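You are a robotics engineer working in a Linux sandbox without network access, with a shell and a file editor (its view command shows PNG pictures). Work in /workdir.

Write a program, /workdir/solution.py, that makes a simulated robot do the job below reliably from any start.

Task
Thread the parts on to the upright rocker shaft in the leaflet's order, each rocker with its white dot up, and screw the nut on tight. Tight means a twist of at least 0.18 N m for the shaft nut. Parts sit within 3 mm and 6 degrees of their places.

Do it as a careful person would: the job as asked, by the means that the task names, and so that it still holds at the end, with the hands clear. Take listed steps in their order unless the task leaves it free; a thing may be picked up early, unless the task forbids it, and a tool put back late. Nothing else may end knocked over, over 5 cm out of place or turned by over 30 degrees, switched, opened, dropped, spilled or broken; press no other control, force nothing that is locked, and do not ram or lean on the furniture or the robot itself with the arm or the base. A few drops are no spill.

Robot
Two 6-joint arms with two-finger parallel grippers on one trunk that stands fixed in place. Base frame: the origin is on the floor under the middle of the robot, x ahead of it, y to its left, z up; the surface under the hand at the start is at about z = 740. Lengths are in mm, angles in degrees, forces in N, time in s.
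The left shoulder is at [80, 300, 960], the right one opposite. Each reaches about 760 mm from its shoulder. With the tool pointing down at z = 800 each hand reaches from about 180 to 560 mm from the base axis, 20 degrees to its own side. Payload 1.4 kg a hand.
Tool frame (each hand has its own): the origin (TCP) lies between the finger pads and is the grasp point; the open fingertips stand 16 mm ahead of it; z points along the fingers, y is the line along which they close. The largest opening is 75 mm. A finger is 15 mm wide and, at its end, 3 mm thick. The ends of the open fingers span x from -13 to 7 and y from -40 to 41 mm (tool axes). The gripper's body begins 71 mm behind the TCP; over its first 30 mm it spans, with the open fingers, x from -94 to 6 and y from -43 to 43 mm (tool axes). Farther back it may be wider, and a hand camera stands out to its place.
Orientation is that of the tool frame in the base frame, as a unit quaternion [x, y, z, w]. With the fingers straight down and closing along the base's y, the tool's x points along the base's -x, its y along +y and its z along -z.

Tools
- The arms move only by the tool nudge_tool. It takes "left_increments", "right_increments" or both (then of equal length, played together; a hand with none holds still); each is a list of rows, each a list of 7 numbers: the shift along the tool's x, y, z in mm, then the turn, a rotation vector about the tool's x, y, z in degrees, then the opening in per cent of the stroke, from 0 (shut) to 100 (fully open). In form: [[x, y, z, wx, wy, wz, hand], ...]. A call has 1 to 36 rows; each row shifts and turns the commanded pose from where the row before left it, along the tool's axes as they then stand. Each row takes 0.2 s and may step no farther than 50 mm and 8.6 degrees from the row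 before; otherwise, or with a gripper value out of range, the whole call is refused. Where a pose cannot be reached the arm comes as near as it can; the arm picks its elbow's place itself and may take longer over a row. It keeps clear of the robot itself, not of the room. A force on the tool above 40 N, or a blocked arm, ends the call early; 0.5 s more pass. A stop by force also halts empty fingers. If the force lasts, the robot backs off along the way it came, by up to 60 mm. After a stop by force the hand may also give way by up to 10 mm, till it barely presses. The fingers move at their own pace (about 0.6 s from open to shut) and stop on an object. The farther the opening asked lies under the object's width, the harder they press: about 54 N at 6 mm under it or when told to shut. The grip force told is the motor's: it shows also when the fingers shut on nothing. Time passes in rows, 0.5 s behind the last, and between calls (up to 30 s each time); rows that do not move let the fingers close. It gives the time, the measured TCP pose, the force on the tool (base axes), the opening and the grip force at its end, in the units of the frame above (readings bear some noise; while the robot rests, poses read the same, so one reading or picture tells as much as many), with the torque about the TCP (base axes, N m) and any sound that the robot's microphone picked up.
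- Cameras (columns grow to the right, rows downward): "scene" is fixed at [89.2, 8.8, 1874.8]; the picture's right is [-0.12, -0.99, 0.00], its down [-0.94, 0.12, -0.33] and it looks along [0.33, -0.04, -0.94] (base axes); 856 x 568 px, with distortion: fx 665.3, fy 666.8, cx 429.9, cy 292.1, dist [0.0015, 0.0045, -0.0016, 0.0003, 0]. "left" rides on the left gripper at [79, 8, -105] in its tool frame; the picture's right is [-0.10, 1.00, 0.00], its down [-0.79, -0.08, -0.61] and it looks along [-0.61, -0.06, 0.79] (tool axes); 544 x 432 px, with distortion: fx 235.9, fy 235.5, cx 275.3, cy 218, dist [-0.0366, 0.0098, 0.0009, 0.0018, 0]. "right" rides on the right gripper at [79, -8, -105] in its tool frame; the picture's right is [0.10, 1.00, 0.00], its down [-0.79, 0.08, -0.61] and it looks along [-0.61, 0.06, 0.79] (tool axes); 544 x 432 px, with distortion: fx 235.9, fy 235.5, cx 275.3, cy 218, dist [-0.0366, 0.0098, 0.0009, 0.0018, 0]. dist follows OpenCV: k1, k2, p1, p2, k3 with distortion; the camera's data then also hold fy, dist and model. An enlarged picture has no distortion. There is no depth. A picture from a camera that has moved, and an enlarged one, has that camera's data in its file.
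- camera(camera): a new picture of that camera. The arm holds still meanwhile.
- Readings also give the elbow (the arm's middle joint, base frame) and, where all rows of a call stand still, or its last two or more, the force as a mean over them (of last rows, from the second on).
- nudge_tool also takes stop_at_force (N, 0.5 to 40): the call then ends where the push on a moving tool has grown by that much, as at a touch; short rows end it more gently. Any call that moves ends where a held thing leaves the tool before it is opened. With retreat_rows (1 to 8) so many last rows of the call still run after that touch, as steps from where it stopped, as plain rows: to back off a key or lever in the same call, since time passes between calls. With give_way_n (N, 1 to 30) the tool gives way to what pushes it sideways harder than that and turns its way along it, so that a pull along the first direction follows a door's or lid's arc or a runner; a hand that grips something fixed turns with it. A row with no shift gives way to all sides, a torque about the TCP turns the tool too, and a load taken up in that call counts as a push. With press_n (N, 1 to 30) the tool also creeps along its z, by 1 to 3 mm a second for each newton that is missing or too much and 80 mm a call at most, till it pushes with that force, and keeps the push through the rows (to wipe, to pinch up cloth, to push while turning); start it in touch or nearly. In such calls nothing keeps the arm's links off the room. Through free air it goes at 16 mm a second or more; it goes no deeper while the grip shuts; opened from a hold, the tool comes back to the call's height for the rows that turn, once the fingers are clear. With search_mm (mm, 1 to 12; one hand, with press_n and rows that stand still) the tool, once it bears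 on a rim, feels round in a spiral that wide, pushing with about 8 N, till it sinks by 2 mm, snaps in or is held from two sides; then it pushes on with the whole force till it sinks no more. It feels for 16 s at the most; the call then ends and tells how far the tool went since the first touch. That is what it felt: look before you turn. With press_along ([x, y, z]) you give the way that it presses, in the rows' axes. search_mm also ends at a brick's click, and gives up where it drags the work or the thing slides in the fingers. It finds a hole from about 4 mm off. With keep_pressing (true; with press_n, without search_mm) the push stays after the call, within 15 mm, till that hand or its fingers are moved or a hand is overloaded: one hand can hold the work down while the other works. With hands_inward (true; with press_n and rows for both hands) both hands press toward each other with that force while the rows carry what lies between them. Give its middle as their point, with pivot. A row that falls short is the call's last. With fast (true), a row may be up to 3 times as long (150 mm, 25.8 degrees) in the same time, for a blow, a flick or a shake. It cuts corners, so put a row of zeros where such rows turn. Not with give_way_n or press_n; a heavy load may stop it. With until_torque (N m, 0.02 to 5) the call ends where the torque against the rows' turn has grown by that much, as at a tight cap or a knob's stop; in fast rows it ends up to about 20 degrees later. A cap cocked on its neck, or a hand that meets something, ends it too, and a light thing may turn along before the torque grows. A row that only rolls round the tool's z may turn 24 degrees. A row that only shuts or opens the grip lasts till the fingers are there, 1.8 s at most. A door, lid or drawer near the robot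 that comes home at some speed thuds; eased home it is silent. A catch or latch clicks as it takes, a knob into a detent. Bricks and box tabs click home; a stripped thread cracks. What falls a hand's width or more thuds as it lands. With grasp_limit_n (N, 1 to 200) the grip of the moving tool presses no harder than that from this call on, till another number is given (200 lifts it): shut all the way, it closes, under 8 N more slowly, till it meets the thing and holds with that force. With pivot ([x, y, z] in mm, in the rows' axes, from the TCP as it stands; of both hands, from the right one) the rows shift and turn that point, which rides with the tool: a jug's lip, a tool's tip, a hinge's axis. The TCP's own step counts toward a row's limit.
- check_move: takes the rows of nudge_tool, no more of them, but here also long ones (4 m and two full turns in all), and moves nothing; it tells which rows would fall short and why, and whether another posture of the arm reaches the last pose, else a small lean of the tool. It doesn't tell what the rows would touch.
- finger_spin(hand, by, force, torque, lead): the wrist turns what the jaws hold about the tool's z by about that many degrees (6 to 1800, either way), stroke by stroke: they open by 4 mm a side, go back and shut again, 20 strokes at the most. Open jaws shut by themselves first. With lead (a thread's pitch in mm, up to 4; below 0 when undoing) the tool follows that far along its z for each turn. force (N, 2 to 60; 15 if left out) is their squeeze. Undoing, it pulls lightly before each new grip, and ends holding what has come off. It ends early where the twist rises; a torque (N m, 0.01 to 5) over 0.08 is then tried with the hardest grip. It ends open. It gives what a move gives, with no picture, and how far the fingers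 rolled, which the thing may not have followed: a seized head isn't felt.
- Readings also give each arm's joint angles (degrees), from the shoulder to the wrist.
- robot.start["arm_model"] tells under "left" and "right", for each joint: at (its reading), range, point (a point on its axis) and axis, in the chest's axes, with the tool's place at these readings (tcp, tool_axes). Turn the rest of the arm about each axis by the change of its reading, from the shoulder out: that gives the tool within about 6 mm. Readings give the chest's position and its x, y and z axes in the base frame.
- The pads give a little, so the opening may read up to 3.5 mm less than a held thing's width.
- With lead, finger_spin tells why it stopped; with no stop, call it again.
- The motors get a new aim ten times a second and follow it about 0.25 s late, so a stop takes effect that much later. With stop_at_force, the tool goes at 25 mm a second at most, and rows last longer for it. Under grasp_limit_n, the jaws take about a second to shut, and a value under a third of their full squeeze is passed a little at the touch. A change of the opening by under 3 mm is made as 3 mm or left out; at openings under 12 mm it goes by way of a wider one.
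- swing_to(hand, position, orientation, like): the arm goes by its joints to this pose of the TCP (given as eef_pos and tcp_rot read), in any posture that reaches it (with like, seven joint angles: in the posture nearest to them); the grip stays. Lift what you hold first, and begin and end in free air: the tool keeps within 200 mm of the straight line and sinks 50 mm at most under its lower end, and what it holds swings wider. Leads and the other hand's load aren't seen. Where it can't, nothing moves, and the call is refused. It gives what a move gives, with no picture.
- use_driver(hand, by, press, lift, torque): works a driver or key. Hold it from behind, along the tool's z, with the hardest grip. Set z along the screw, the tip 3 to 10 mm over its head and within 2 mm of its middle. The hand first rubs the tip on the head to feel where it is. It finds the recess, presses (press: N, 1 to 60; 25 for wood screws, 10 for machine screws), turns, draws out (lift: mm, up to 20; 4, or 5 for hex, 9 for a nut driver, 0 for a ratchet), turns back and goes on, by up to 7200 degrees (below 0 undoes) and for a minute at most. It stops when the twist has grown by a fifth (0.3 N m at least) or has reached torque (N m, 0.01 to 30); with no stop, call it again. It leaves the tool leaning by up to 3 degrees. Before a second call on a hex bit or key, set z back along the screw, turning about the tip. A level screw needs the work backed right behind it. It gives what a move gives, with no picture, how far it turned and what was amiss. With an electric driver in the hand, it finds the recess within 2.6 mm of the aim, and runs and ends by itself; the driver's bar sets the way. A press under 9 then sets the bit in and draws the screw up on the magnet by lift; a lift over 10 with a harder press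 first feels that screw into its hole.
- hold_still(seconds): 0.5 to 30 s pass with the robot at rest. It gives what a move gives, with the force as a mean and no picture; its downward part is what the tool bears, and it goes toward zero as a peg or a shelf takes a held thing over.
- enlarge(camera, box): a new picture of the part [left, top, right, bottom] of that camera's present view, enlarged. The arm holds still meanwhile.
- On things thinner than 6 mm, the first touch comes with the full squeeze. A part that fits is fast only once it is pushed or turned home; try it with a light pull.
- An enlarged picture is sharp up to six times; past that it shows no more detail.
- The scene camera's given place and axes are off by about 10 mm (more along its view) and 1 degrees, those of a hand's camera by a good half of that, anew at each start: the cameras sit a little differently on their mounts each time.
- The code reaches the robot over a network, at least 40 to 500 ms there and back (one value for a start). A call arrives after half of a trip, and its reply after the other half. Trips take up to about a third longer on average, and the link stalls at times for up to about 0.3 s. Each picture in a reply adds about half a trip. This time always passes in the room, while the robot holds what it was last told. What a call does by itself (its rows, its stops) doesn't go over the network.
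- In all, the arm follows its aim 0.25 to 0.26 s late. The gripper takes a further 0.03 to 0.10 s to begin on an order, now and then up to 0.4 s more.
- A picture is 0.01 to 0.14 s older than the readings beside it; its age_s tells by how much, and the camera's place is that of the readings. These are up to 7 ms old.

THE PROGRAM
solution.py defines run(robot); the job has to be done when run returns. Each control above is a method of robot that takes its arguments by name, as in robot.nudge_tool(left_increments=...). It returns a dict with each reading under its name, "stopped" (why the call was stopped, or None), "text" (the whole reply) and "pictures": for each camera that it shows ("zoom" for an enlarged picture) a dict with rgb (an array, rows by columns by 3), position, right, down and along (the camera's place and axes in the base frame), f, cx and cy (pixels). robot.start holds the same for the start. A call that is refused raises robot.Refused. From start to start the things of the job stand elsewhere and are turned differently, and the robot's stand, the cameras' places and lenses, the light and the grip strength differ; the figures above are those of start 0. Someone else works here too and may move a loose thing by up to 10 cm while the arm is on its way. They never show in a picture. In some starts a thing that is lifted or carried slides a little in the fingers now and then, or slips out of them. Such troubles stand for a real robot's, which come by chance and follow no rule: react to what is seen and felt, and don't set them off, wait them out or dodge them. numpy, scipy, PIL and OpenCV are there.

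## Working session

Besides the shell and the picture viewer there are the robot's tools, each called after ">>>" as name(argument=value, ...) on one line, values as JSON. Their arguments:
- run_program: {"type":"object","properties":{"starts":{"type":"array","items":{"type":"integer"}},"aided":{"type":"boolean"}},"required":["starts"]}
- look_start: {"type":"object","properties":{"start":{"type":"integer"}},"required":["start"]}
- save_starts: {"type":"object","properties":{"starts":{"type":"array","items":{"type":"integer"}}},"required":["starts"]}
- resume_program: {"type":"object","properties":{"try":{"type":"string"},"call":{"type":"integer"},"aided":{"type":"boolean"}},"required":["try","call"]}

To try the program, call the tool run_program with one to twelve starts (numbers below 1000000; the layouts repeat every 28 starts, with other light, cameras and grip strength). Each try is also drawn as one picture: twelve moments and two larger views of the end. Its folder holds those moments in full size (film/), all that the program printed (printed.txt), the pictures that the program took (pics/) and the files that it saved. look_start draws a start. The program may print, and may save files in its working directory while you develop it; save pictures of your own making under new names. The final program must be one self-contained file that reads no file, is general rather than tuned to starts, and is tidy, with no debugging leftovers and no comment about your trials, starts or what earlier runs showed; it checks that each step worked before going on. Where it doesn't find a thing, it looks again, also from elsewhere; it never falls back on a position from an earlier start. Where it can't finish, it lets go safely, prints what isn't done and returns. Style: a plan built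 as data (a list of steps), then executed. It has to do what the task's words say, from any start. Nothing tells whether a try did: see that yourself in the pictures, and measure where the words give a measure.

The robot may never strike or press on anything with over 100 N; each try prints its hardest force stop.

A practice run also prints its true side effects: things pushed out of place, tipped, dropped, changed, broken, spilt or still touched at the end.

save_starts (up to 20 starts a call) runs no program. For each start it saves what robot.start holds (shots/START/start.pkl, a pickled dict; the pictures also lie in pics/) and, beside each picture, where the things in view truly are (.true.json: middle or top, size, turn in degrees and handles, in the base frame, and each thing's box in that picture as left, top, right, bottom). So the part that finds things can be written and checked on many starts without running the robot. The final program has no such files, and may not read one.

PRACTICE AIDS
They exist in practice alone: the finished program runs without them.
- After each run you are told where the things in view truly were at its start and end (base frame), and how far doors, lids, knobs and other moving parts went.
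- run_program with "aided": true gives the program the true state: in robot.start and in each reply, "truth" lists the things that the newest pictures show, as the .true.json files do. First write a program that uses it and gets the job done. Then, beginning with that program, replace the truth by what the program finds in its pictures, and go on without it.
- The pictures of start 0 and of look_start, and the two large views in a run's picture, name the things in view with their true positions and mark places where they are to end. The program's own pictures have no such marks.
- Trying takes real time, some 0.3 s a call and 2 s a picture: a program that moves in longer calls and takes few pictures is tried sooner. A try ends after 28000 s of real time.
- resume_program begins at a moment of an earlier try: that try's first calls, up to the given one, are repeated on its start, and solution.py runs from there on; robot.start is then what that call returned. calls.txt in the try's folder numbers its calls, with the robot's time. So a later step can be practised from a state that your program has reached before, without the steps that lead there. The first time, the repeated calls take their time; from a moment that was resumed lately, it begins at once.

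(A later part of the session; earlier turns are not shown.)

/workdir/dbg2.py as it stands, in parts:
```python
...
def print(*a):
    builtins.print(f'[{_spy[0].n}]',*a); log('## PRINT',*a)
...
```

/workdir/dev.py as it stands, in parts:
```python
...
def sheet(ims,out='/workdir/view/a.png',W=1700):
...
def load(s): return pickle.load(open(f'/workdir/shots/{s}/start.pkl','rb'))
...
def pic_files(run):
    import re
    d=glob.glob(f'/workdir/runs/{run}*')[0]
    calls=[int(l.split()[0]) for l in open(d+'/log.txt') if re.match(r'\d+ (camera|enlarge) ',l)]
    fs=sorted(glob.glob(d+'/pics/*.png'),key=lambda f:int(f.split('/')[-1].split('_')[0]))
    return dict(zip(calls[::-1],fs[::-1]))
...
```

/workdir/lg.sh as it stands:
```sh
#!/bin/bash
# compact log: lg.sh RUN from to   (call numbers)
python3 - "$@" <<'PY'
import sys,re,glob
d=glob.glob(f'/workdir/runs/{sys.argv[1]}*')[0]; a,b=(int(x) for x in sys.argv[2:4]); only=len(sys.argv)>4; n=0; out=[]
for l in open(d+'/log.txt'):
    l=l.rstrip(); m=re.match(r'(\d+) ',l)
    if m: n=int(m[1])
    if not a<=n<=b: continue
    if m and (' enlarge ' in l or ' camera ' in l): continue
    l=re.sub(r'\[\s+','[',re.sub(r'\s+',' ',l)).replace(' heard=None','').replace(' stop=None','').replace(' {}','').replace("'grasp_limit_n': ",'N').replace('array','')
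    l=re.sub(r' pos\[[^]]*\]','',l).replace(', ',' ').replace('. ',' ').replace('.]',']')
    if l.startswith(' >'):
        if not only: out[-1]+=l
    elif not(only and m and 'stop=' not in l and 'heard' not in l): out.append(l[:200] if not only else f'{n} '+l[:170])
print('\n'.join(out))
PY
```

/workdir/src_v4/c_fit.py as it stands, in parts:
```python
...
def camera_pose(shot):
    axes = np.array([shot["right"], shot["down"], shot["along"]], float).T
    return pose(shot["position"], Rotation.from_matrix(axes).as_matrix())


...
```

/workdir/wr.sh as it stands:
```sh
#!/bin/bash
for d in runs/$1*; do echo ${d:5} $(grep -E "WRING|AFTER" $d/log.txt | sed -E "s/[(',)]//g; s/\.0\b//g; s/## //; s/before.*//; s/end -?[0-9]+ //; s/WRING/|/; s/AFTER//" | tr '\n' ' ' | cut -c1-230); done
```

```bash
cd /workdir && cat > t70.py <<'E'
from dev import *
F=pic_files('037_start205')
ims=[]
for c in sorted(F):
    if c in (82,83) or 240<c<250 or 427<=c<=432:
        d=json.load(open(F[c].replace('.png','.json'))); print(c,F[c].split('/')[-1],np.round(d['position']))
for c in (82,432,248):
    im=cv2.imread(F[c]); ims.append(cv2.resize(im,None,fx=560/im.shape[1],fy=560/im.shape[1],interpolation=cv2.INTER_CUBIC))
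sheet(ims)
E
python3 t70.py; ls runs/037_start205/pics | grep true | head -3; cat src/b_shapes.py src/c_fit.py
```

```text
82 105_zoom.png [ 113.  398. 1710.]
83 106_zoom.png [ 113.  398. 1710.]
241 279_left.png [ 320.  182. 1089.]
242 280_zoom.png [ 320.  182. 1089.]
243 281_zoom.png [ 320.  182. 1089.]
244 282_zoom.png [ 320.  182. 1089.]
245 283_zoom.png [ 320.  182. 1089.]
246 284_zoom.png [ 320.  182. 1089.]
247 285_zoom.png [ 320.  182. 1089.]
248 286_zoom.png [ 320.  182. 1089.]
427 471_left.png [ 318.  181. 1087.]
428 472_zoom.png [ 318.  181. 1087.]
429 473_zoom.png [ 318.  181. 1087.]
430 474_zoom.png [ 318.  181. 1087.]
431 475_zoom.png [ 318.  181. 1087.]
432 476_zoom.png [ 318.  181. 1087.]

# ---------------------------------------------------------------- shapes

def line_points(a, b, pitch):
    count = max(1, int(round(norm(b - a) / pitch)))
    share = (np.arange(count)[:, None] + 0.5) / count
    return a + share * (b - a), np.tile(unit(b - a), (count, 1))


def ring_points(radius, height, pitch):
    angle = np.linspace(0, 2 * np.pi, max(10, int(2 * np.pi * radius / pitch)), endpoint=False)
    c, s = np.cos(angle), np.sin(angle)
    return np.c_[radius * c, radius * s, np.full_like(c, height)], np.c_[-s, c, 0 * c]


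class Turned:
    """A solid of revolution about its z; outer and inner are lists of (radius, height)."""

    def __init__(self, outer, inner=None, frame=np.eye(4), rims=None):
        self.outer = np.array(outer, float)
        self.inner = None if inner is None else np.array(inner, float)
        self.frame = frame
        self.rims = list(outer) + list(inner or []) if rims is None else rims

    def edges(self, eye, pitch):
        found = [ring_points(r, h, pitch) for r, h in self.rims]
        away, bearing = np.hypot(eye[0], eye[1]), np.arctan2(eye[1], eye[0])
        for (r0, h0), (r1, h1) in zip(self.outer, self.outer[1:]):
            cosine = (r0 + (r1 - r0) / (h1 - h0) * (eye[2] - h0)) / (away + 1e-9)
            if abs(cosine) < 1 and h1 - h0 > 1.5:
                for angle in bearing + np.arccos(cosine) * np.array([1, -1]):
                    c, s = np.cos(angle), np.sin(angle)
                    found.append(line_points(np.array([r0 * c, r0 * s, h0]), np.array([r1 * c, r1 * s, h1]), pitch))
        return found

    def holds(self, points):
        radius, height = np.hypot(points[..., 0], points[..., 1]), points[..., 2]
        inside = (height > self.outer[0, 1] + 0.05) & (height < self.outer[-1, 1] - 0.05)
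        inside &= radius < np.interp(height, self.outer[:, 1], self.outer[:, 0]) - 0.1
        if self.inner is not None:
            inside &= radius > np.interp(height, self.inner[:, 1], self.inner[:, 0]) + 0.1
        return inside


class Block:
    """The convex hull of some corners."""

    def __init__(self, corners, frame=np.eye(4), drawn=True):
        self.corners, self.frame = np.array(corners, float), frame
        hull = ConvexHull(self.corners)
        self.planes = np.unique(hull.equations.round(5), axis=0)
        self.creases = [self.corners[np.delete(hull.simplices[i], k)]
                        for i, others in enumerate(hull.neighbors) for k, j in enumerate(others)
                        if drawn and i < j and hull.equations[i, :3] @ hull.equations[j, :3] < 0.95]

    def edges(self, eye, pitch):
        return [line_points(a, b, pitch) for a, b in self.creases if norm(b - a) > 2.5]

    def holds(self, points):
        return (points @ self.planes[:, :3].T + self.planes[:, 3]).max(-1) < -0.05


class Spot:
    """A painted circle in its xy plane."""

    def __init__(self, radius, frame):
        self.radius, self.frame = radius, frame

    def edges(self, eye, pitch):
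        return [ring_points(self.radius, 0.0, pitch)]

    def holds(self, points):
        return np.zeros(points.shape[:-1], bool)


def prism(outline, low, high, **options):
    return Block([(x, y, z) for x, y in outline for z in (low, high)], **options)


def bevelled(half, bevel, frame):
    """A box with all its edges bevelled."""
    return Block([sign * (np.array(half) - bevel * (1 - np.eye(3)[axis]))
                  for sign in np.array(list(itertools.product((1, -1), repeat=3))) for axis in range(3)], frame)


def bush(radius, height, bevel, lead, rims=None):
    return Turned([(radius - bevel, 0), (radius, bevel), (radius, height - bevel), (radius - bevel, height)],
                  [(7.4 + lead, 0), (7.4, lead), (7.4, height - lead), (7.4 + lead, height)], rims=rims)


def rocker(nose):
    across = pose((-27, 0, 7), turn([-90, 0, 0]))
    return [bush(12.5, 14, 0.5, 1.0, [(12.5, 0.5), (12.5, 13.5), (7.4, 13), (7.4, 1), (8.5, 14), (9.7, 14)]),
            prism([(8, 7.7), (nose + 2.2, 5), (nose + 2.2, -2.1), (8, -7.8)], 2, 12),
            prism([(-8, 8), (-27, 3.6), (-27, -3.6), (-8, -8)], 2, 12),
            Turned([(5.3, 0.55), (5.3, 13.45)], frame=pose((nose, -0.5, 0))),
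            Spot(3.6, pose((12 + nose * 0.22, 0.4, 12.05))),
            Turned([(6.1, -5.4), (6.1, 5.4)], frame=across),
            Turned([(4.9, 5.4), (4.9, 10)], frame=across, rims=[(4.9, 10)]),
            Turned([(2.8, -12.4), (2.8, 13.3)], frame=across)]


def pedestal():
    holes = [Spot(3.35, pose((x, y, 9), turn([90, 0, 0]))) for x in (-18, 18) for y in (-23.9, -32.1)]
    return [bush(13.6, 18, 0.6, 1.0, [(13.6, 0.6), (13, 18), (13.6, 17.4), (7.4, 1), (7.4, 17), (8.4, 18)]),
            prism([(9, -10), (12, -24), (-12, -24), (-9, -10)], 0, 18),
            bevelled((24, 4, 9), 1.0, pose((0, -28, 9)))] + holes


def spring():
    return [Turned([(10.65, 0.4), (10.65, 19.5)], [(7.5, 0.4), (7.5, 19.5)])]


def collar():
    return [Turned([(12.9, 0.2), (12.9, 7.8)], [(7.5, 0.2), (7.5, 7.8)])]


def nut():
    return [Turned([(10.25, 0), (10.25, 4), (14.3, 4.05), (14.3, 12.7), (13.6, 14)], [(5.4, 0), (5.4, 13.5)],
                   rims=[(10.25, 0), (14.3, 4.05), (13.6, 14), (5.4, 13.5), (5.4, 0)])]


SEAT, SHOULDER, THREAD_START, TIP = 30.0, 213.7, 224.5, 230.7


def plate():
    bolts = [Turned([(5.8, 10.3), (5.8, 15.7), (2.8, 15.8), (2.8, 18.5)], frame=pose((x, y, 0)),
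                    rims=[(5.8, 10.3), (5.8, 15.7), (2.8, 18.5)]) for x in (-38.9, 38.9) for y in (-28.9, 28.9)]
    slab = Block([(x * (49.8 - inset), y * (39.8 - inset), z) for x in (1, -1) for y in (1, -1)
                  for inset, z in ((0, 0.5), (0, 7.5), (2.5, 10.3))])
    return [slab, Turned([(16.85, 10.3), (16.85, 23.5)]), Turned([(11.7, 23.5), (11.7, 29.6)])] + bolts


def shaft(start=SEAT):
    return [Turned([(6.92, start), (6.92, SHOULDER), (4.7, SHOULDER + 2.4), (4.7, TIP - 2.5), (3.7, TIP)],
                   rims=[(6.92, SHOULDER), (3.7, TIP)])]


def placed(shape, frame):
    """The solids of a shape as (solid, frame) pairs."""
    return [(solid, frame @ solid.frame) for solid in shape]


def outline(solids, eye, pitch, screens=()):
    """Points and tangents on those edges of the solids that can be seen from the eye."""
    points, tangents = [], []
    for solid, frame in solids:
        for p, t in solid.edges(carry(inverse(frame), eye), pitch):
            points.append(carry(frame, p))
            tangents.append(t @ frame[:3, :3].T)
    points, tangents = np.vstack(points), np.vstack(tangents)
    steps = np.r_[0.4, 0.8, 1.4, 2.2, 3.2, np.arange(4.5, 30, 2), np.arange(32, 90, 5)]
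    for solid, frame in list(solids) + list(screens):
        back = inverse(frame)
        start = carry(back, points)
        way = unit(carry(back, eye) - start)
        seen = ~solid.holds(start[:, None] + steps[:, None] * way[:, None]).any(1)
        points, tangents = points[seen], tangents[seen]
    return points, tangents


# ---------------------------------------------------------------- fitting shapes to pictures

Fit = namedtuple("Fit", "frame quality doubt")     # quality: the share of the outline that lies on edges


class Picture:
    """A picture without distortion, and the pose of its camera."""

    def __init__(self, shot, frame=None):
        self.rgb = np.ascontiguousarray(shot["rgb"])
        self.f, self.middle = shot["f"], np.array([shot["cx"], shot["cy"]], float)
        if shot.get("dist") is not None:
            given = np.array([[self.f, 0, shot["cx"]], [0, shot.get("fy", self.f), shot["cy"]], [0, 0, 1]])
            square = given.copy()
            square[1, 1] = self.f
            maps = cv2.initUndistortRectifyMap(given, np.array(shot["dist"], float), None, square,
                                               self.rgb.shape[1::-1], cv2.CV_32FC1)
            self.rgb = cv2.remap(self.rgb, *maps, cv2.INTER_CUBIC, borderMode=cv2.BORDER_REPLICATE)
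        self.frame = camera_pose(shot) if frame is None else frame
        self.size = np.array(self.rgb.shape[1::-1])
        self.hidden = np.zeros(self.rgb.shape[:2], np.uint8)
        self._slopes = {}

    def project(self, points):
        local = carry(inverse(self.frame), points)
        return self.f * local[..., :2] / np.maximum(local[..., 2:], 1.0) + self.middle

    def shows(self, pixels, border=2):
        cells = np.clip(pixels, 0, self.size - 1).astype(int)
        inside = ((pixels >= border) & (pixels <= self.size - 1 - border)).all(-1)
        return inside & (self.hidden[cells[..., 1], cells[..., 0]] == 0)

    def hide(self, corners):
        """Leaves out what lies behind the convex hull of these corners."""
        pixels = np.clip(self.project(corners), -20000, 20000).astype(np.int32)
        cv2.fillConvexPoly(self.hidden, cv2.convexHull(pixels), 1)

    def scale(self, point):
        """Pixels to the millimetre at a point."""
        return self.f / max(carry(inverse(self.frame), point)[2], 20.0)

    def normals(self, points, tangents):
        pixels = self.project(points)
        along = unit(self.project(points + 0.1 * tangents) - pixels)
        return pixels, np.c_[-along[:, 1], along[:, 0]]

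    def slopes(self, blur, shrink=1):
        """The colour structure tensor (xx, xy, yy), relative to the local brightness."""
        if (blur, shrink) not in self._slopes:
            image = cv2.GaussianBlur(self.rgb.astype(np.float32), (0, 0), blur * shrink)[::shrink, ::shrink]
            light = cv2.GaussianBlur(image.mean(2), (0, 0), 6)[..., None] + 15
            gx, gy = (cv2.Scharr(image, -1, dx, 1 - dx) / (32 * light) for dx in (1, 0))
            self._slopes[blur, shrink] = np.dstack([(gx * gx).sum(2), (gx * gy).sum(2), (gy * gy).sum(2)])
        return self._slopes[blur, shrink]

    def grain(self, blur, shrink=1):
        """Edge directions as doubled angles, of length one where an edge is distinct."""
        xx, xy, yy = self.slopes(blur, shrink).transpose(2, 0, 1)
        floor = 3 * np.median(xx + yy) + 0.012 ** 2
        return np.dstack([xx - yy, 2 * xy]) / (xx + yy + floor)[..., None]


def camera_pose(shot):
    axes = np.array([shot["right"], shot["down"], shot["along"]], float).T
    return pose(shot["position"], Rotation.from_matrix(axes).as_matrix())


def sample(image, pixels):
    flat = pixels.reshape(-1, 1, 2).astype(np.float32)
    parts = [cv2.remap(image, flat[i:i + 30000], None, cv2.INTER_LINEAR) for i in range(0, len(flat), 30000)]
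    return np.concatenate(parts).reshape(pixels.shape[:-1] + image.shape[2:])


def doubled(normals):
    return np.c_[normals[:, 0] ** 2 - normals[:, 1] ** 2, 2 * normals[:, 0] * normals[:, 1]].astype(np.float32)


def search(picture, solids, guesses, reach, screens=(), detail=2.0, pitch=1.5, keep=1):
    """Slides each guessed pose up to reach mm across the picture; gives the best (score, pose) pairs."""
    eye = picture.frame[:3, 3]
    scale = picture.scale(guesses[0][:3, 3])
    shrink = max(1, int(round(scale / detail)))
    span = int(np.ceil(reach * scale / shrink))
    field = picture.grain(0.8, shrink) * (picture.hidden[::shrink, ::shrink, None] == 0)
    field = np.pad(field, ((2 * span + 1,) * 2,) * 2 + ((0, 0),))
    limit = np.array(field.shape[1::-1]) - 2 * span - 1
    results, known = [], {}
    for guess in guesses:
        key = tuple((carry(inverse(guess), eye) / norm(eye - guess[:3, 3]) * 6).round())
        if key not in known:
            known[key] = outline(solids, carry(inverse(guess), eye), pitch,
                                 [(s, inverse(guess) @ f) for s, f in screens])
        points, tangents = known[key]
        pixels, normals = picture.normals(carry(guess, points), tangents @ guess[:3, :3].T)
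        corners = np.round(pixels / shrink).astype(int) + span + 1
        usable = ((corners >= 0) & (corners <= limit)).all(1)
        total = np.zeros((2 * span + 1,) * 2, np.float32)
        for (u, v), weight in zip(corners[usable], doubled(normals)[usable]):
            total += field[v:v + 2 * span + 1, u:u + 2 * span + 1] @ weight
        v, u = np.unravel_index(total.argmax(), total.shape)
        shift = np.array([u - span, v - span, 0]) * shrink / picture.scale(guess[:3, 3])
        count = max(picture.shows(pixels).sum(), 0.5 * len(points), 1)
        results.append((total.max() / count, moved(guess, picture.frame[:3, :3] @ shift)))
    return sorted(results, key=lambda result: -result[0])[:keep]


def nearest_edges(picture, pixels, normals, reach):
    """For each pixel the offset along its normal to the likeliest edge, and how distinct that is."""
    offsets = np.arange(-reach - 0.5, reach + 0.6, 0.5)
    tensor = sample(picture.slopes(0.8), pixels[:, None] + offsets[:, None] * normals[:, None])
    nx, ny = normals[:, :1], normals[:, 1:]
    across = np.maximum(tensor[..., 0] * nx * nx + 2 * tensor[..., 1] * nx * ny + tensor[..., 2] * ny * ny, 0)
    whole = tensor[..., 0] + tensor[..., 2]
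    strength = np.sqrt(across)
    distinct = np.clip(2 * across - whole, 0, None) / (whole + 0.03 ** 2)
    peak = (strength[:, 1:-1] >= strength[:, :-2]) & (strength[:, 1:-1] > strength[:, 2:])
    merit = peak * distinct[:, 1:-1] * strength[:, 1:-1] ** 0.3 * np.exp(-(offsets[1:-1] / reach) ** 2 * 1.5)
    best, rows = merit.argmax(1) + 1, np.arange(len(pixels))
    window = np.clip(best[:, None] + np.arange(-2, 3), 0, len(offsets) - 1)
    mass = np.clip(strength[rows[:, None], window] - 0.6 * strength[rows, best, None], 0, None) + 1e-9
    return (mass * offsets[window]).sum(1) / mass.sum(1), distinct[rows, best] * (merit.max(1) > 0)


def least_doubt(picture, frame):
    """What one picture leaves open however sharp it is; that is most along the line of sight."""
    sight = 0.008 * np.r_[frame[:3, 3] - picture.frame[:3, 3], 0, 0, 0]
    return spread(0.25, 0.25, 0.25, 0.3, 0.3, 0.3) + np.outer(sight, sight)


def refine(pictures, solids, start, doubt, screens=(), prior=None, pitch=1.0, reaches=(5, 4, 3, 2.5, 2, 2, 2)):
    """Draws a pose on to the edges in the pictures; doubt is the prior's covariance (3 shifts, 3 turns)."""
    frame, prior = start, start if prior is None else prior
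    stiffness = np.linalg.inv(doubt)
    for number, reach in enumerate(reaches):
        if number in (0, 3):
            seen = [outline(solids, carry(inverse(frame), p.frame[:3, 3]), pitch,
                            [(s, inverse(frame) @ f) for s, f in screens]) for p in pictures]
        matrix = stiffness.copy()
        pull = stiffness @ difference(prior, frame)
        hits = count = 0
        for picture, (points, tangents) in zip(pictures, seen):
            points = carry(frame, points)
            pixels, normals = picture.normals(points, tangents @ frame[:3, :3].T)
            inside = picture.shows(pixels, reach + 1)
            if not inside.any():
                continue
            points, pixels, normals = points[inside], pixels[inside], normals[inside]
            offset, distinct = nearest_edges(picture, pixels, normals, reach)
            local = carry(inverse(picture.frame), points)
            rate = np.c_[normals, -(normals * local[:, :2]).sum(1) / local[:, 2]] * picture.f / local[:, 2:]
            rate = rate @ picture.frame[:3, :3].T
            rate = np.c_[rate, np.radians(np.cross(points - frame[:3, 3], rate))]
            weight = distinct / (1 + (offset / (0.4 * reach)) ** 2) / 2.0 ** 2
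            known = (rate.T * weight) @ rate
            soften = np.linalg.inv(np.eye(6) + known @ least_doubt(picture, frame))
            matrix += soften @ known
            pull += soften @ (rate.T * weight) @ offset
            hits += (np.minimum(2 * distinct, 1) * (np.abs(offset) < 1.3)).sum()
            count += len(offset)
        step = np.linalg.solve(matrix, pull)
        frame = moved(frame, step[:3], step[3:])
    return Fit(frame, hits / max(count, 30), np.linalg.inv(matrix))


def surprise(frame, expected, doubt):
    change = difference(frame, expected)
    return change @ np.linalg.solve(doubt, change)


def locate(picture, solids, prior, doubt, screens=(), tries=24, pitch=1.0):
    """The best fit of a thing that is expected near the prior pose."""
    draws = np.random.default_rng(0).multivariate_normal(np.zeros(6), doubt, tries)
    draws[0] = 0
    view = unit(prior[:3, 3] - picture.frame[:3, 3])
    guesses = [moved(prior, view * (draw[:3] @ view), draw[3:]) for draw in draws]
    reach = 2 + 3 * np.sqrt(np.linalg.eigvalsh(doubt[:3, :3]).max())
    starts = [frame for _, frame in search(picture, solids, guesses, reach, screens, pitch=1.5 * pitch, keep=3)]
    return max((refine([picture], solids, start, doubt, screens, prior, pitch) for start in [prior, *starts]),
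               key=lambda fit: fit.quality - 0.008 * min(surprise(fit.frame, prior, doubt), 12))
```

View /workdir/view/a.png

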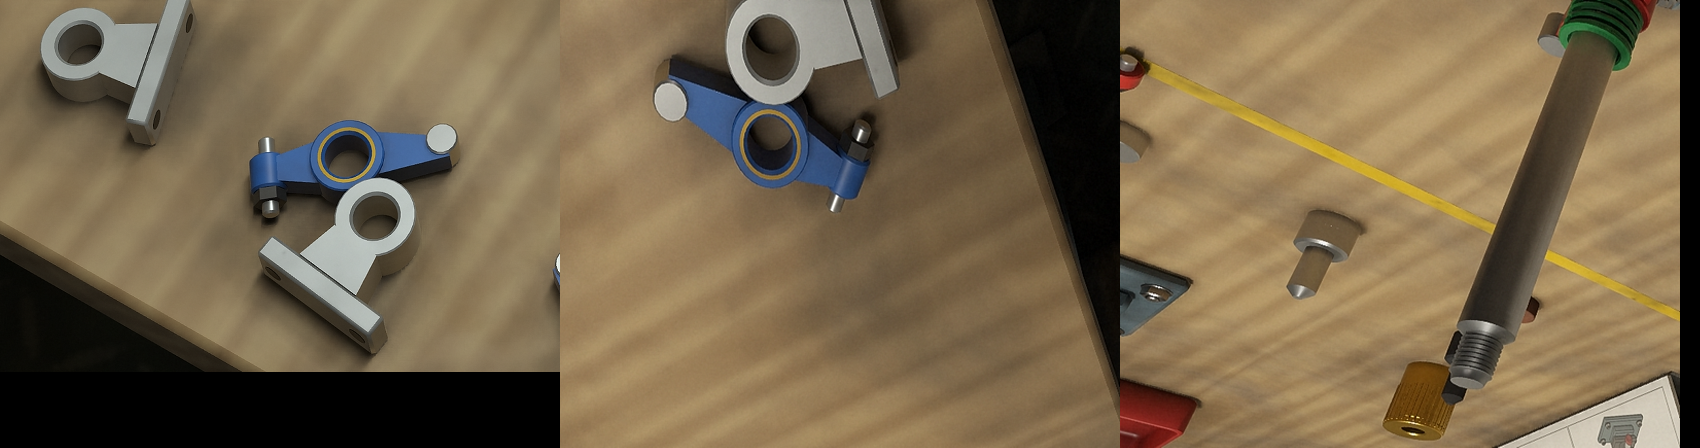

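```bash
cd /workdir && grep -H -E "left the (tool|fingers)" runs/0[23]*/printed.txt | sed -E 's/runs.//; s/printed.txt//; s/; the commanded.*//' | cut -c1-150; ls -d runs/0[23]* | wc -l; n=$(grep -o "STEP 29.*" runs/037_start207/log.txt | grep -o "[0-9]*$"); echo $n; grep -n "WRING\|AFTER" runs/037_start207/log.txt | cut -c1-220; ./wr.sh 037; ./wr.sh 036; ./wr.sh 035
```

```text
022_start14/:[383] thread on a pedestal: the left hand was stopped: stopped in row 6 (left hand): the held thing left the tool
029_start4/:[150] thread on a red exhaust rocker: the right hand was stopped: stopped in row 5 (right hand): the held thing left the tool
030_start21/:[393] thread on a blue inlet rocker: the left hand was stopped: stopped in row 7 (left hand): the held thing left the tool
030_start4/:[441] thread on a red exhaust rocker: the left hand was stopped: stopped in row 20 (left hand): the held thing left the tool
031_start63/:[430] thread on a pedestal: the right hand was stopped: stopped in row 7 (right hand): the held thing left the tool
035_start100/:[288] thread on a red exhaust rocker: the left hand was stopped: stopped in row 8 (left hand): the held thing left the tool
037_start201/:[347] thread on a blue inlet rocker: the right hand was stopped: stopped in row 7 (right hand): the held thing left the tool
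037_start203/:[340] thread on a blue inlet rocker: the right hand was stopped: stopped in row 7 (right hand): the held thing left the tool
037_start205/:[76] thread on a blue inlet rocker: the left hand was stopped: stopped in row 4 (left hand): the held thing left the tool
037_start211/:[55] thread on a blue inlet rocker: the right hand was stopped: stopped in row 8 (right hand): the held thing left the tool
56
507
1152:## WRING 16 0.15 0.15 gf 53.9 before [('exh', -86.0), ('end', -39.0), ('sha', 165.0)]
1155:## AFTER [('exh', -89.0), ('end', -43.0), ('sha', 102.0)]
1173:## WRING 16 0.15 0.15 gf 54.5 before [('exh', -93.0), ('end', -47.0), ('sha', 38.0)]
1176:## AFTER [('exh', -93.0), ('end', -47.0), ('sha', 38.0)]
1200:## WRING 16 0.15 0.15 gf 53.8 before [('exh', -95.0), ('end', -49.0), ('sha', 35.0)]
1203:## AFTER [('exh', -95.0), ('end', -49.0), ('sha', 38.0)]
1217:## WRING 12 None 0.21 gf 54.0 before [('exh', -95.0), ('end', -49.0), ('sha', 38.0)]
1220:## AFTER [('exh', -97.0), ('end', -52.0), ('sha', 35.0)]
1230:## WRING 9 None 0.29 gf 54.5 before [('exh', -97.0), ('end', -52.0), ('sha', 35.0)]
1233:## AFTER [('exh', -99.0), ('end', -53.0), ('sha', 33.0)]
037_start197 | 16 0.15 0.15 gf 50.9 [exh -88 sha -11] | 12 None 0.26 gf 51.3 [exh -92 sha -61] | 7 None 0.29 gf 51.2 [exh -93 sha -63]
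037_start199 | 16 0.15 0.15 gf 57.8 [exh -89 sha 44] | 12 None 0.36 gf 57.8 [exh -93 sha -29]
037_start200 | 16 0.15 0.15 gf 57.6 [exh -88 sha -151] | 12 None 0.39 gf 57.6 [exh -91 sha 170]
037_start201 | 14 0.15 0.15 gf 58 [exh -88 sha 1] | 12 None 0.4 gf 56.2 [exh -93 sha -78]
037_start202 | 16 0.15 0.15 gf 51.1 [exh -89 sha -25] | 12 None 0.35 gf 51 [exh -93 sha -107]
037_start203 | 16 0.15 0.15 gf 60.4 [exh -88 sha -24] | 12 None 0.34 gf 59.6 [exh -93 sha -108]
037_start205
037_start207 | 16 0.15 0.15 gf 53.9 [exh -89 sha 102] | 16 0.15 0.15 gf 54.5 [exh -93 sha 38] | 16 0.15 0.15 gf 53.8 [exh -95 sha 38] | 12 None 0.21 gf 54 [exh -97 sha 35] | 9 None 0.29 gf 54.5 [exh -99 sha 33]
037_start209 | 16 0.15 0.15 gf 50.2 [exh -88 sha -113] | 12 None 0.23 gf 50.1 [exh -91 sha -176] | 8 None 0.29 gf 49.8 [exh -93 sha -178]
037_start211 | 16 0.15 0.15 gf 49.8 [exh -88 sha 1] | 12 None 0.34 gf 49.9 [exh -92 sha -68]
036_start106 | 16 0.15 0.15 gf 59.2 [exh -88 sha -156] | 12 None 0.43 gf 60.2 [exh -91 sha 161]
036_start107 | 16 0.15 0.15 gf 58.7 [exh -133 sha 46] | 12 None 0.38 gf 59.1 [exh -137 sha -39]
036_start108 | 16 0.15 0.15 gf 56.1 [exh -88 sha -26] | 12 None 0.32 gf 56.7 [exh -92 sha -103]
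036_start109 | 16 0.15 0.15 gf 57.9 [exh -88 sha -90] | 12 None 0.29 gf 57.6 [exh -92 sha -157]
036_start110 | 16 0.15 0.15 gf 57.3 [exh -89 sha 11] | 12 None 0.3 gf 57.3 [exh -93 sha -48]
036_start111 | 16 0.15 0.15 gf 53.8 [exh -88 sha 94] | 12 None 0.33 gf 54.3 [exh -93 sha 12]
035_start100 | 16 0.15 0.15 gf 53.1 [exh -89 sha 128] | 12 None 0.44 gf 53 [exh -93 sha 62]
035_start102 | 16 0.15 0.15 gf 55.2 [exh -88 sha 176] | 12 None 0.33 gf 54.6 [exh -91 sha 121]
035_start103 | 16 0.15 0.15 gf 59.2 [exh -88 sha 36] | 12 None 0.27 gf 58.6 [exh -91 sha -23]
035_start104 | 16 0.15 0.15 gf 54.3 [exh -89 sha 90] | 12 None 0.27 gf 54.2 [exh -93 sha 27]
035_start86 | 16 0.15 0.15 gf 50.4 [exh -88 sha -78] | 12 None 0.36 gf 49.6 [exh -93 sha -168]
035_start94 | 16 0.15 0.15 gf 60.5 [exh -89 sha -129] | 12 None 0.35 gf 59.6 [exh -92 sha 170]
035_start96 | 16 0.15 0.15 gf 59.5 [exh -89 sha -151] | 12 None 0.46 gf 59.9 [exh -94 sha 144]
035_start98 | 16 0.15 0.15 gf 57.2 [exh -88 sha -99] | 12 None 0.33 gf 57.3 [exh -93 sha -171]
```

```bash
cd /workdir && tail -60 runs/037_start207/log.txt | grep -v "^   >" | sed -E 's/pos\[[^]]*\]//; s/heard=None//; s/ \(the readings.*//' | cut -c1-230 | tail -42
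```

```text
617 t1446.2 right rows1 g0 {'grasp_limit_n': 200}  o26.4 gf54.2 F[0.1, 0.1, 0.8] T[-0.01, 0.1, 0.05]  stop=None
618 t1449.7 right rows13 g0 {}  o26.4 gf53.6 F[-1.6, -3.6, -0.1] T[-0.04, -0.04, 0.14]  stop=None
619 t1451.0 right rows1 g64 {}  o47.5 gf0.1 F[-0.8, -1.7, 0.2] T[0.01, 0.05, 0.05]  stop=None
620 t1454.6 right rows14 g64 {}  o47.5 gf0.0 F[-3.8, 0.7, -1.6] T[-0.06, 0.0, -0.03]  stop=None
621 t1455.9 right rows2 g64 {}  o47.5 gf0.0 F[-2.7, 0.2, -2.1] T[-0.05, 0.0, -0.03]  stop=None
622 t1457.2 right rows2 g64 {}  o47.5 gf0.1 F[2.9, 0.5, 0.2] T[-0.03, 0.0, -0.01]  stop=None
623 t1458.5 right rows2 g64 {}  o47.5 gf0.0 F[3.2, 1.3, 0.3] T[-0.06, 0.02, -0.03]  stop=None
624 t1459.8 right rows2 g64 {}  o47.5 gf0.1 F[-0.6, 0.0, 1.1] T[-0.02, 0.04, -0.03]  stop=None
625 t1461.1 right rows1 g0 {'grasp_limit_n': 200}  o26.6 gf54.0 F[1.9, 1.1, 1.4] T[-0.04, 0.17, 0.02]  stop=None
626 t1462.3 right rows17 g0 {'until_torque': 0.15}  o26.4 gf53.8 F[-3.7, 0.3, -0.7] T[-0.1, 0.11, -0.13]  stop=stopped in row 2 (right hand): the torque grew by the amount asked; the commanded pose is now the measured one
## WRING 16 0.15 0.15 gf 53.8 before [('exh', -95.0), ('end', -49.0), ('sha', 35.0)]
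627 t1463.6 right rows1 g64 {}  o48.5 gf0.0 F[-1.5, 0.0, -1.0] T[0.01, -0.05, -0.03]  stop=None
628 enlarge {'camera': 'right', 'box': [114, 70, 432, 322]}
## AFTER [('exh', -95.0), ('end', -49.0), ('sha', 38.0)]
629 t1465.4 right rows2 g64 {}  o48.5 gf0.1 F[-2.7, 0.4, -0.8] T[-0.04, -0.04, -0.05]  stop=None
630 t1466.7 right rows2 g64 {}  o48.5 gf0.1 F[1.4, 0.2, -0.6] T[0.01, -0.02, 0.01]  stop=None
631 t1467.9 right rows2 g64 {}  o48.5 gf0.2 F[2.6, 0.0, 0.5] T[0.05, -0.02, -0.01]  stop=None
632 t1469.3 right rows2 g64 {}  o48.5 gf0.1 F[2.7, -0.2, 0.9] T[0.01, -0.02, 0.0]  stop=None
633 t1470.6 right rows2 g64 {}  o48.5 gf0.0 F[1.7, 0.6, 0.8] T[-0.01, 0.03, -0.02]  stop=None
634 t1471.9 right rows1 g0 {'grasp_limit_n': 200}  o26.4 gf53.5 F[2.9, -0.9, 1.8] T[-0.03, 0.07, -0.02]  stop=None
635 t1475.3 right rows13 g0 {}  o26.6 gf54.0 F[-1.4, -3.9, 0.4] T[-0.02, -0.01, 0.21]  stop=None
## WRING 12 None 0.21 gf 54.0 before [('exh', -95.0), ('end', -49.0), ('sha', 38.0)]
636 t1476.6 right rows1 g64 {}  o47.7 gf0.0 F[-1.8, -1.8, -1.1] T[0.05, 0.01, 0.06]  stop=None
637 enlarge {'camera': 'right', 'box': [114, 71, 429, 321]}
## AFTER [('exh', -97.0), ('end', -52.0), ('sha', 35.0)]
638 t1480.7 right rows13 g64 {}  o47.7 gf0.2 F[-2.8, -1.1, -2.3] T[-0.04, -0.06, 0.01]  stop=None
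639 t1481.9 right rows2 g64 {}  o47.7 gf0.0 F[-2.9, 0.1, -1.3] T[0.01, -0.03, -0.01]  stop=None
640 t1483.2 right rows2 g64 {}  o47.7 gf0.0 F[-3.0, 0.5, -1.6] T[0.07, -0.01, 0.03]  stop=None
641 t1484.5 right rows1 g0 {'grasp_limit_n': 200}  o26.6 gf53.5 F[0.8, -1.8, 0.0] T[0.08, -0.11, 0.09]  stop=None
642 t1487.3 right rows10 g0 {}  o26.0 gf54.5 F[-2.0, -3.5, -1.3] T[0.1, 0.01, 0.29]  stop=None
## WRING 9 None 0.29 gf 54.5 before [('exh', -97.0), ('end', -52.0), ('sha', 35.0)]
643 t1488.6 right rows1 g64 {}  o48.1 gf0.0 F[-2.5, -2.7, -0.8] T[-0.02, -0.07, 0.04]  stop=None
644 enlarge {'camera': 'right', 'box': [111, 70, 429, 322]}
## AFTER [('exh', -99.0), ('end', -53.0), ('sha', 33.0)]
645 t1491.4 right rows7 g64 {}  o48.1 gf0.0 F[2.2, 1.3, 0.8] T[0.02, -0.06, 0.06]  stop=None
646 t1497.7 right rows27 g64 {}  o48.1 gf0.1 F[0.5, 1.6, -2.4] T[-0.02, -0.01, 0.0]  stop=None
647 camera {'camera': 'scene'}
648 enlarge {'camera': 'scene', 'box': [382, 219, 524, 314]}
# best d161 find_on_shaft q0.84 [ 412.9 -102.7  955.7] yaw -92.3 tilt 0.2
## stack nut [ 0.3 -1.7] truth [('inl', 777.0, -88.0, 0), ('sha', 793.0, -90.0, 0), ('exh', 809.0, -92.0, 0), ('spa', 826.0, 55.0, 0), ('inl', 843.0, -94.0, 0), ('sha', 859.0, -95.0, 0), ('exh', 875.0, -94.0, 0), ('spa', 892.0, -1
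## PRINT cpu 146
```

```bash
cd /workdir; cat t63.py; python3 t63.py 037_start207 | tail -12; python3 t63.py 037_start197 | tail -5
```

```text
from dev import *
import re
for d in sorted(sum([glob.glob(f'runs/{p}*') for p in sys.argv[1:]],[])):
    rec={r[0]:r for r in pickle.load(open(d+'/rec.pkl','rb'))[1]}; n=0; L=open(d+'/log.txt').read().split('\n'); prev=None
    for i,l in enumerate(L):
        m=re.match(r'(\d+) t',l)
        if m: n=int(m[1])
        if l.startswith('## WRING'):
            _,h,kw,o=rec[n]; P=pose(o[h+'_eef_pos'],Rotation.from_quat(o[h+'_tcp_rot']).as_matrix()); F=np.array(o[h+'_contact_force']); T=np.array(o[h+'_torque'])
            r=-P[:3,:3]@PAD; aft=[x for x in L[i:i+8] if 'AFTER' in x]
            g=lambda s:[float(x) for x in re.findall(r"\('sha', (-?[\d.]+)\)",s)][-1:] or [np.nan]
            Q=rec[n-1][3] if n-1 in rec else None
            turned=wrap(yaw_of(pose((0,0,0),Rotation.from_quat(Q[h+'_tcp_rot']).as_matrix()))-yaw_of(P))
            print(d[5:],h[0],'stop' if o['stopped'] else '    ','T',T,'F',F,'Taxis %.2f'%(T+np.cross(r,F))[2],'o',o[h+'_opening'],'hand %.0f'%turned,'nut %.0f'%(wrap(g(l)[0]-g(aft[0])[0]) if aft else np.nan),'lean %.0f'%to_polar(SIDES[h],P)[4])
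037_start207 r stop T [ 0.09 -0.05 -0.01] F [-0.5  0.5 -0.2] Taxis -5.48 o 26.0 hand 62 nut 63 lean 48
037_start207 r stop T [-0.03  0.2  -0.06] F [-2.3  0.1  0.3] Taxis -18.80 o 26.0 hand 5 nut 0 lean 48
037_start207 r stop T [-0.1   0.11 -0.13] F [-3.7  0.3 -0.7] Taxis -30.60 o 26.4 hand 2 nut -3 lean 48
037_start207 r      T [-0.02 -0.01  0.21] F [-1.4 -3.9  0.4] Taxis 33.57 o 26.6 hand 88 nut 3 lean 50
037_start207 r      T [0.1  0.01 0.29] F [-2.  -3.5 -1.3] Taxis 22.55 o 26.0 hand 67 nut 2 lean 49
037_start197 r stop T [ 0.07  0.02 -0.04] F [-0.9 -0.3 -0.4] Taxis -2.72 o 26.0 hand 63 nut 58 lean 54
037_start197 r      T [-0.07  0.02  0.26] F [-1.1 -1.5 -0.9] Taxis 12.50 o 26.8 hand 98 nut 50 lean 51
037_start197 r      T [-0.16  0.09  0.29] F [4.8 1.3 0.8] Taxis 21.07 o 26.3 hand 53 nut 2 lean 54
```

```bash
cd /workdir && ./lg.sh 037_start197 143 178 | cut -c1-250; grep -n "does not go" runs/03*/printed.txt | cut -c1-150
```

```text
143 t323.0 left rows36 g64 o48.4 gf0.1 F[-1.2 4.3 -0.7] T[0.1 0.03 0.0]
144 t326.4 left rows14 g64 o48.4 gf0.0 F[-4.2 7.3 0.9] T[-0.05 0.02 -0.04] > come_down miss [-0.9 -1.1 -0.8 0 0.4 -0.2] free 9
# fit d040 come_down q0.81 d [-1.2 1.7 -0.7 0 -0 0.2]
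146 t328.6 left rows6 g64 o48.4 gf0.0 F[0.9 0.1 1.2] T[0.09 0.02 -0.02] > come_down miss [0.3 -0.4 -1.4 -0.1 0 -0 ] free 13
# fit d041 come_down q0.72 d [-0.4 -0.7 -0.2 -0 0 -0.1]
148 t330.2 left rows3 g64 o48.4 gf0.0 F[-1.1 0.6 1.1] T[0.03 -0.02 0.01] > come_down miss [-1.1 1.6 -2 0.5 0.2 0 ] free 13
149 t331.2 left rows2 g64 o48.4 gf0.0 F[-2.4 1.2 3.6] T[0.02 0.11 -0.06] > come_down miss [1.6 -0.9 2.8 -0.3 -0.5 0.1] free 13
150 t332.6 left rows4 g64 o48.4 gf0.0 F[0.2 0.0 -1.0] T[-0.03 0.01 -0.03] > come_down miss [0.3 -1 1.6 -0.2 -0.2 -0 ] free 13
151 t333.6 left rows2 g64 o48.4 gf0.0 F[4.4 -5.6 -2.3] T[0.03 0.0 0.01] > come_down miss [-0.1 1.1 -0.1 0.2 0.3 0 ] free 13
152 t335.1 left rows1 g0 {N200} o23.7 gf50.8 F[4.5 -4.5 0.8] T[0.0 0.0 0.03]
153 t336.9 left rows6 g0 o23.7 gf51.0 F[-0.6 -1.0 -2.7] T[-0.03 -0.04 0.01] > pick miss [1.5 -3.1 6.1 -1 -0.8 -0.1] free 11
154 t341.9 left rows21 g0 o23.7 gf50.8 F[-2.9 1.5 -2.2] T[0.0 0.01 -0.01] > mount miss [2.1 -2.5 3.5 -0.4 -0.5 -0.4] free 17
# fit d042 see_load q0.73 d [-0.2 0.8 1.4 0.2 0.3 0.2] yaw -68.7 z 993.4 tilt 1.1 true [(1001.0 -69.0 1)]
# fit d043 see_shaft q0.94 d [-1 -0.8 -0.2 -0 0.1 0 ]
156 t343.6 left rows3 g0 o23.7 gf51.1 F[2.0 -0.4 -1.2] T[0.0 0.04 -0.01] > aim_at_tip miss [2.3 -2 5.6 -0.6 -1 -0.3] free 40
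# fit d044 see_load q0.76 d [-0.1 0.5 0.1 0.1 -0.1 -0 ] yaw -68.7 z 974.7 tilt 1.1 true [(981.0 -69.0 1)]
# fit d045 see_shaft q0.87 d [-0.3 -0.6 0.3 -0 0 0 ]
158 t345.4 left rows3 g0 o23.7 gf51.0 F[1.4 -0.8 -0.7] T[0.04 0.01 0.02] > aim_at_tip miss [1.5 0.3 -0.6 -0.2 -0.1 0 ] free 41
159 t346.4 left rows2 g0 o23.7 gf51.3 F[2.1 -1.2 0.6] T[0.08 0.06 0.05] > aim_at_tip miss [0.3 -0.5 -0.8 0.2 -0.1 0.1] free 41
160 t348.6 left rows8 g0 o23.7 gf51.0 F[-0.3 -1.0 1.9] T[0.04 0.09 0.0] > sink miss [0.8 0.5 0.4 -0.1 -0.2 0.1] free 41
161 t351.8 left rows13 g0 o23.4 gf50.8 F[-1.9 6.4 10.5] T[0.13 -0.05 -0.01] > sink miss [-1 1.3 -33.2 3.1 1 0.6] free 42
162 t353.0 left rows3 g0 o23.4 gf51.3 F[-1.7 7.0 12.5] T[0.16 0.05 0.01] > sink miss [-1.4 1.3 -40.5 3.5 1.1 0.6] free 42
163 t356.8 left rows16 g0 o23.4 gf51.2 F[-2.7 2.3 -2.0] T[-0.04 -0.07 -0.04] > lower miss [0.4 -0.5 -1.5 -0.1 -0 0.1] free 40
# fit d046 see_load q0.33 d [-0.2 0.8 0 -0.1 -0.2 -0.4] yaw -70.1 z 954.3 tilt 3.7 true [(962.0 -65.0 8)]
# fit d047 see_load q0.40 d [-1 4 1 9.7 2 -0.5] yaw -70.1 z 955.2 tilt 6.4 true [(962.0 -65.0 8)]
# fit d048 see_shaft q0.93 d [0.1 0.4 -0.5 -0 0.1 -0 ]
165 t361.7 left rows15 g0 o23.4 gf50.9 F[-2.3 8.1 11.9] T[0.2 0.1 0.04] > sink miss [-1.1 -0 -34.2 4.1 -0 1.6] free 36
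166 t362.9 left rows3 g0 o23.4 gf51.3 F[-4.9 11.0 13.6] T[0.29 0.2 0.03] > sink miss [-0.8 0.4 -41.7 4.8 0.5 1.5] free 36
167 t366.9 left rows17 g0 o23.4 gf51.0 F[-1.2 1.2 -1.5] T[-0.05 -0.04 -0.07] > lower miss [0.7 -0.4 0.9 -0 -0 0.2] free 32
# fit d049 see_load q0.51 d [-0.2 0.7 0.8 5.8 2 4.6] yaw -66.1 z 953.2 tilt 1.8 true [(960.0 -65.0 4)]
# fit d050 see_shaft q0.96 d [-0.3 0.5 -0.7 -0 0 -0 ]
169 t370.8 left rows14 g0 o23.4 gf50.6 F[-5.5 8.4 11.0] T[0.22 0.11 0.05] > sink miss [-1.3 0.1 -35.4 3.7 1.6 1.9] free 29
170 t372.0 left rows3 g0 o23.4 gf50.7 F[-5.9 10.8 11.6] T[0.26 0.14 0.07] > sink miss [-1.2 0.3 -42.8 4.7 1.6 2.3] free 29
171 t376.0 left rows17 g0 o23.4 gf51.5 F[-2.5 2.0 -2.4] T[-0.02 -0.04 0.01] > lower miss [-0.4 -0.3 -1 0.3 -0.2 0.1] free 24
# fit d051 see_load q0.73 d [0.1 -1 -0.1 2.5 0.3 2.2] yaw -69.2 z 955.5 tilt 2.5 true [(963.0 -70.0 2)]
# fit d052 see_shaft q0.94 d [0.1 0.1 -0.8 0 -0 0 ]
## PRINT thread on a red exhaust rocker: the red exhaust rocker does not go down the shaft
173 t377.6 left rows1 g64 o48.4 gf0.1 F[2.4 0.3 -0.6] T[0.03 0.08 0.0]
174 t379.6 left rows7 g64 o48.4 gf0.0 F[4.2 -1.3 -0.5] T[0.02 -0.02 0.05] > withdraw miss [-3.1 2.4 -5.6 0.9 0.8 0.4] free 19
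175 t387.6 left rows36 g64 o48.4 gf0.1 F[0.6 -0.7 -1.1] T[0.04 -0.04 0.0]
176 t388.4 left rows1 g64 o48.4 gf0.0 F[0.9 -0.9 -2.6] T[0.07 0.0 0.03] > park miss [-0.8 1.3 5.3 0.5 0.6 0.2] free 16
# best d053 find_on_shaft q0.77 [469.2 -45.6 801.8] yaw -51.8 tilt 0.3
## stack red exhaust rocker [0.9 36.7] truth [('inl' 777.0 -88.0 0) ('sha' 793.0 -79.0 0) ('exh' 809.0 -53.0 0)]
## STEP 9 set the red exhaust rocker in its place at call 178
runs/030_start5/printed.txt:2:[358] thread on a spring: the spring does not go down the shaft
runs/037_start197/printed.txt:1:[172] thread on a red exhaust rocker: the red exhaust rocker does not go down the shaft
runs/037_start203/printed.txt:1:[262] thread on a red exhaust rocker: the red exhaust rocker does not go down the shaft
```

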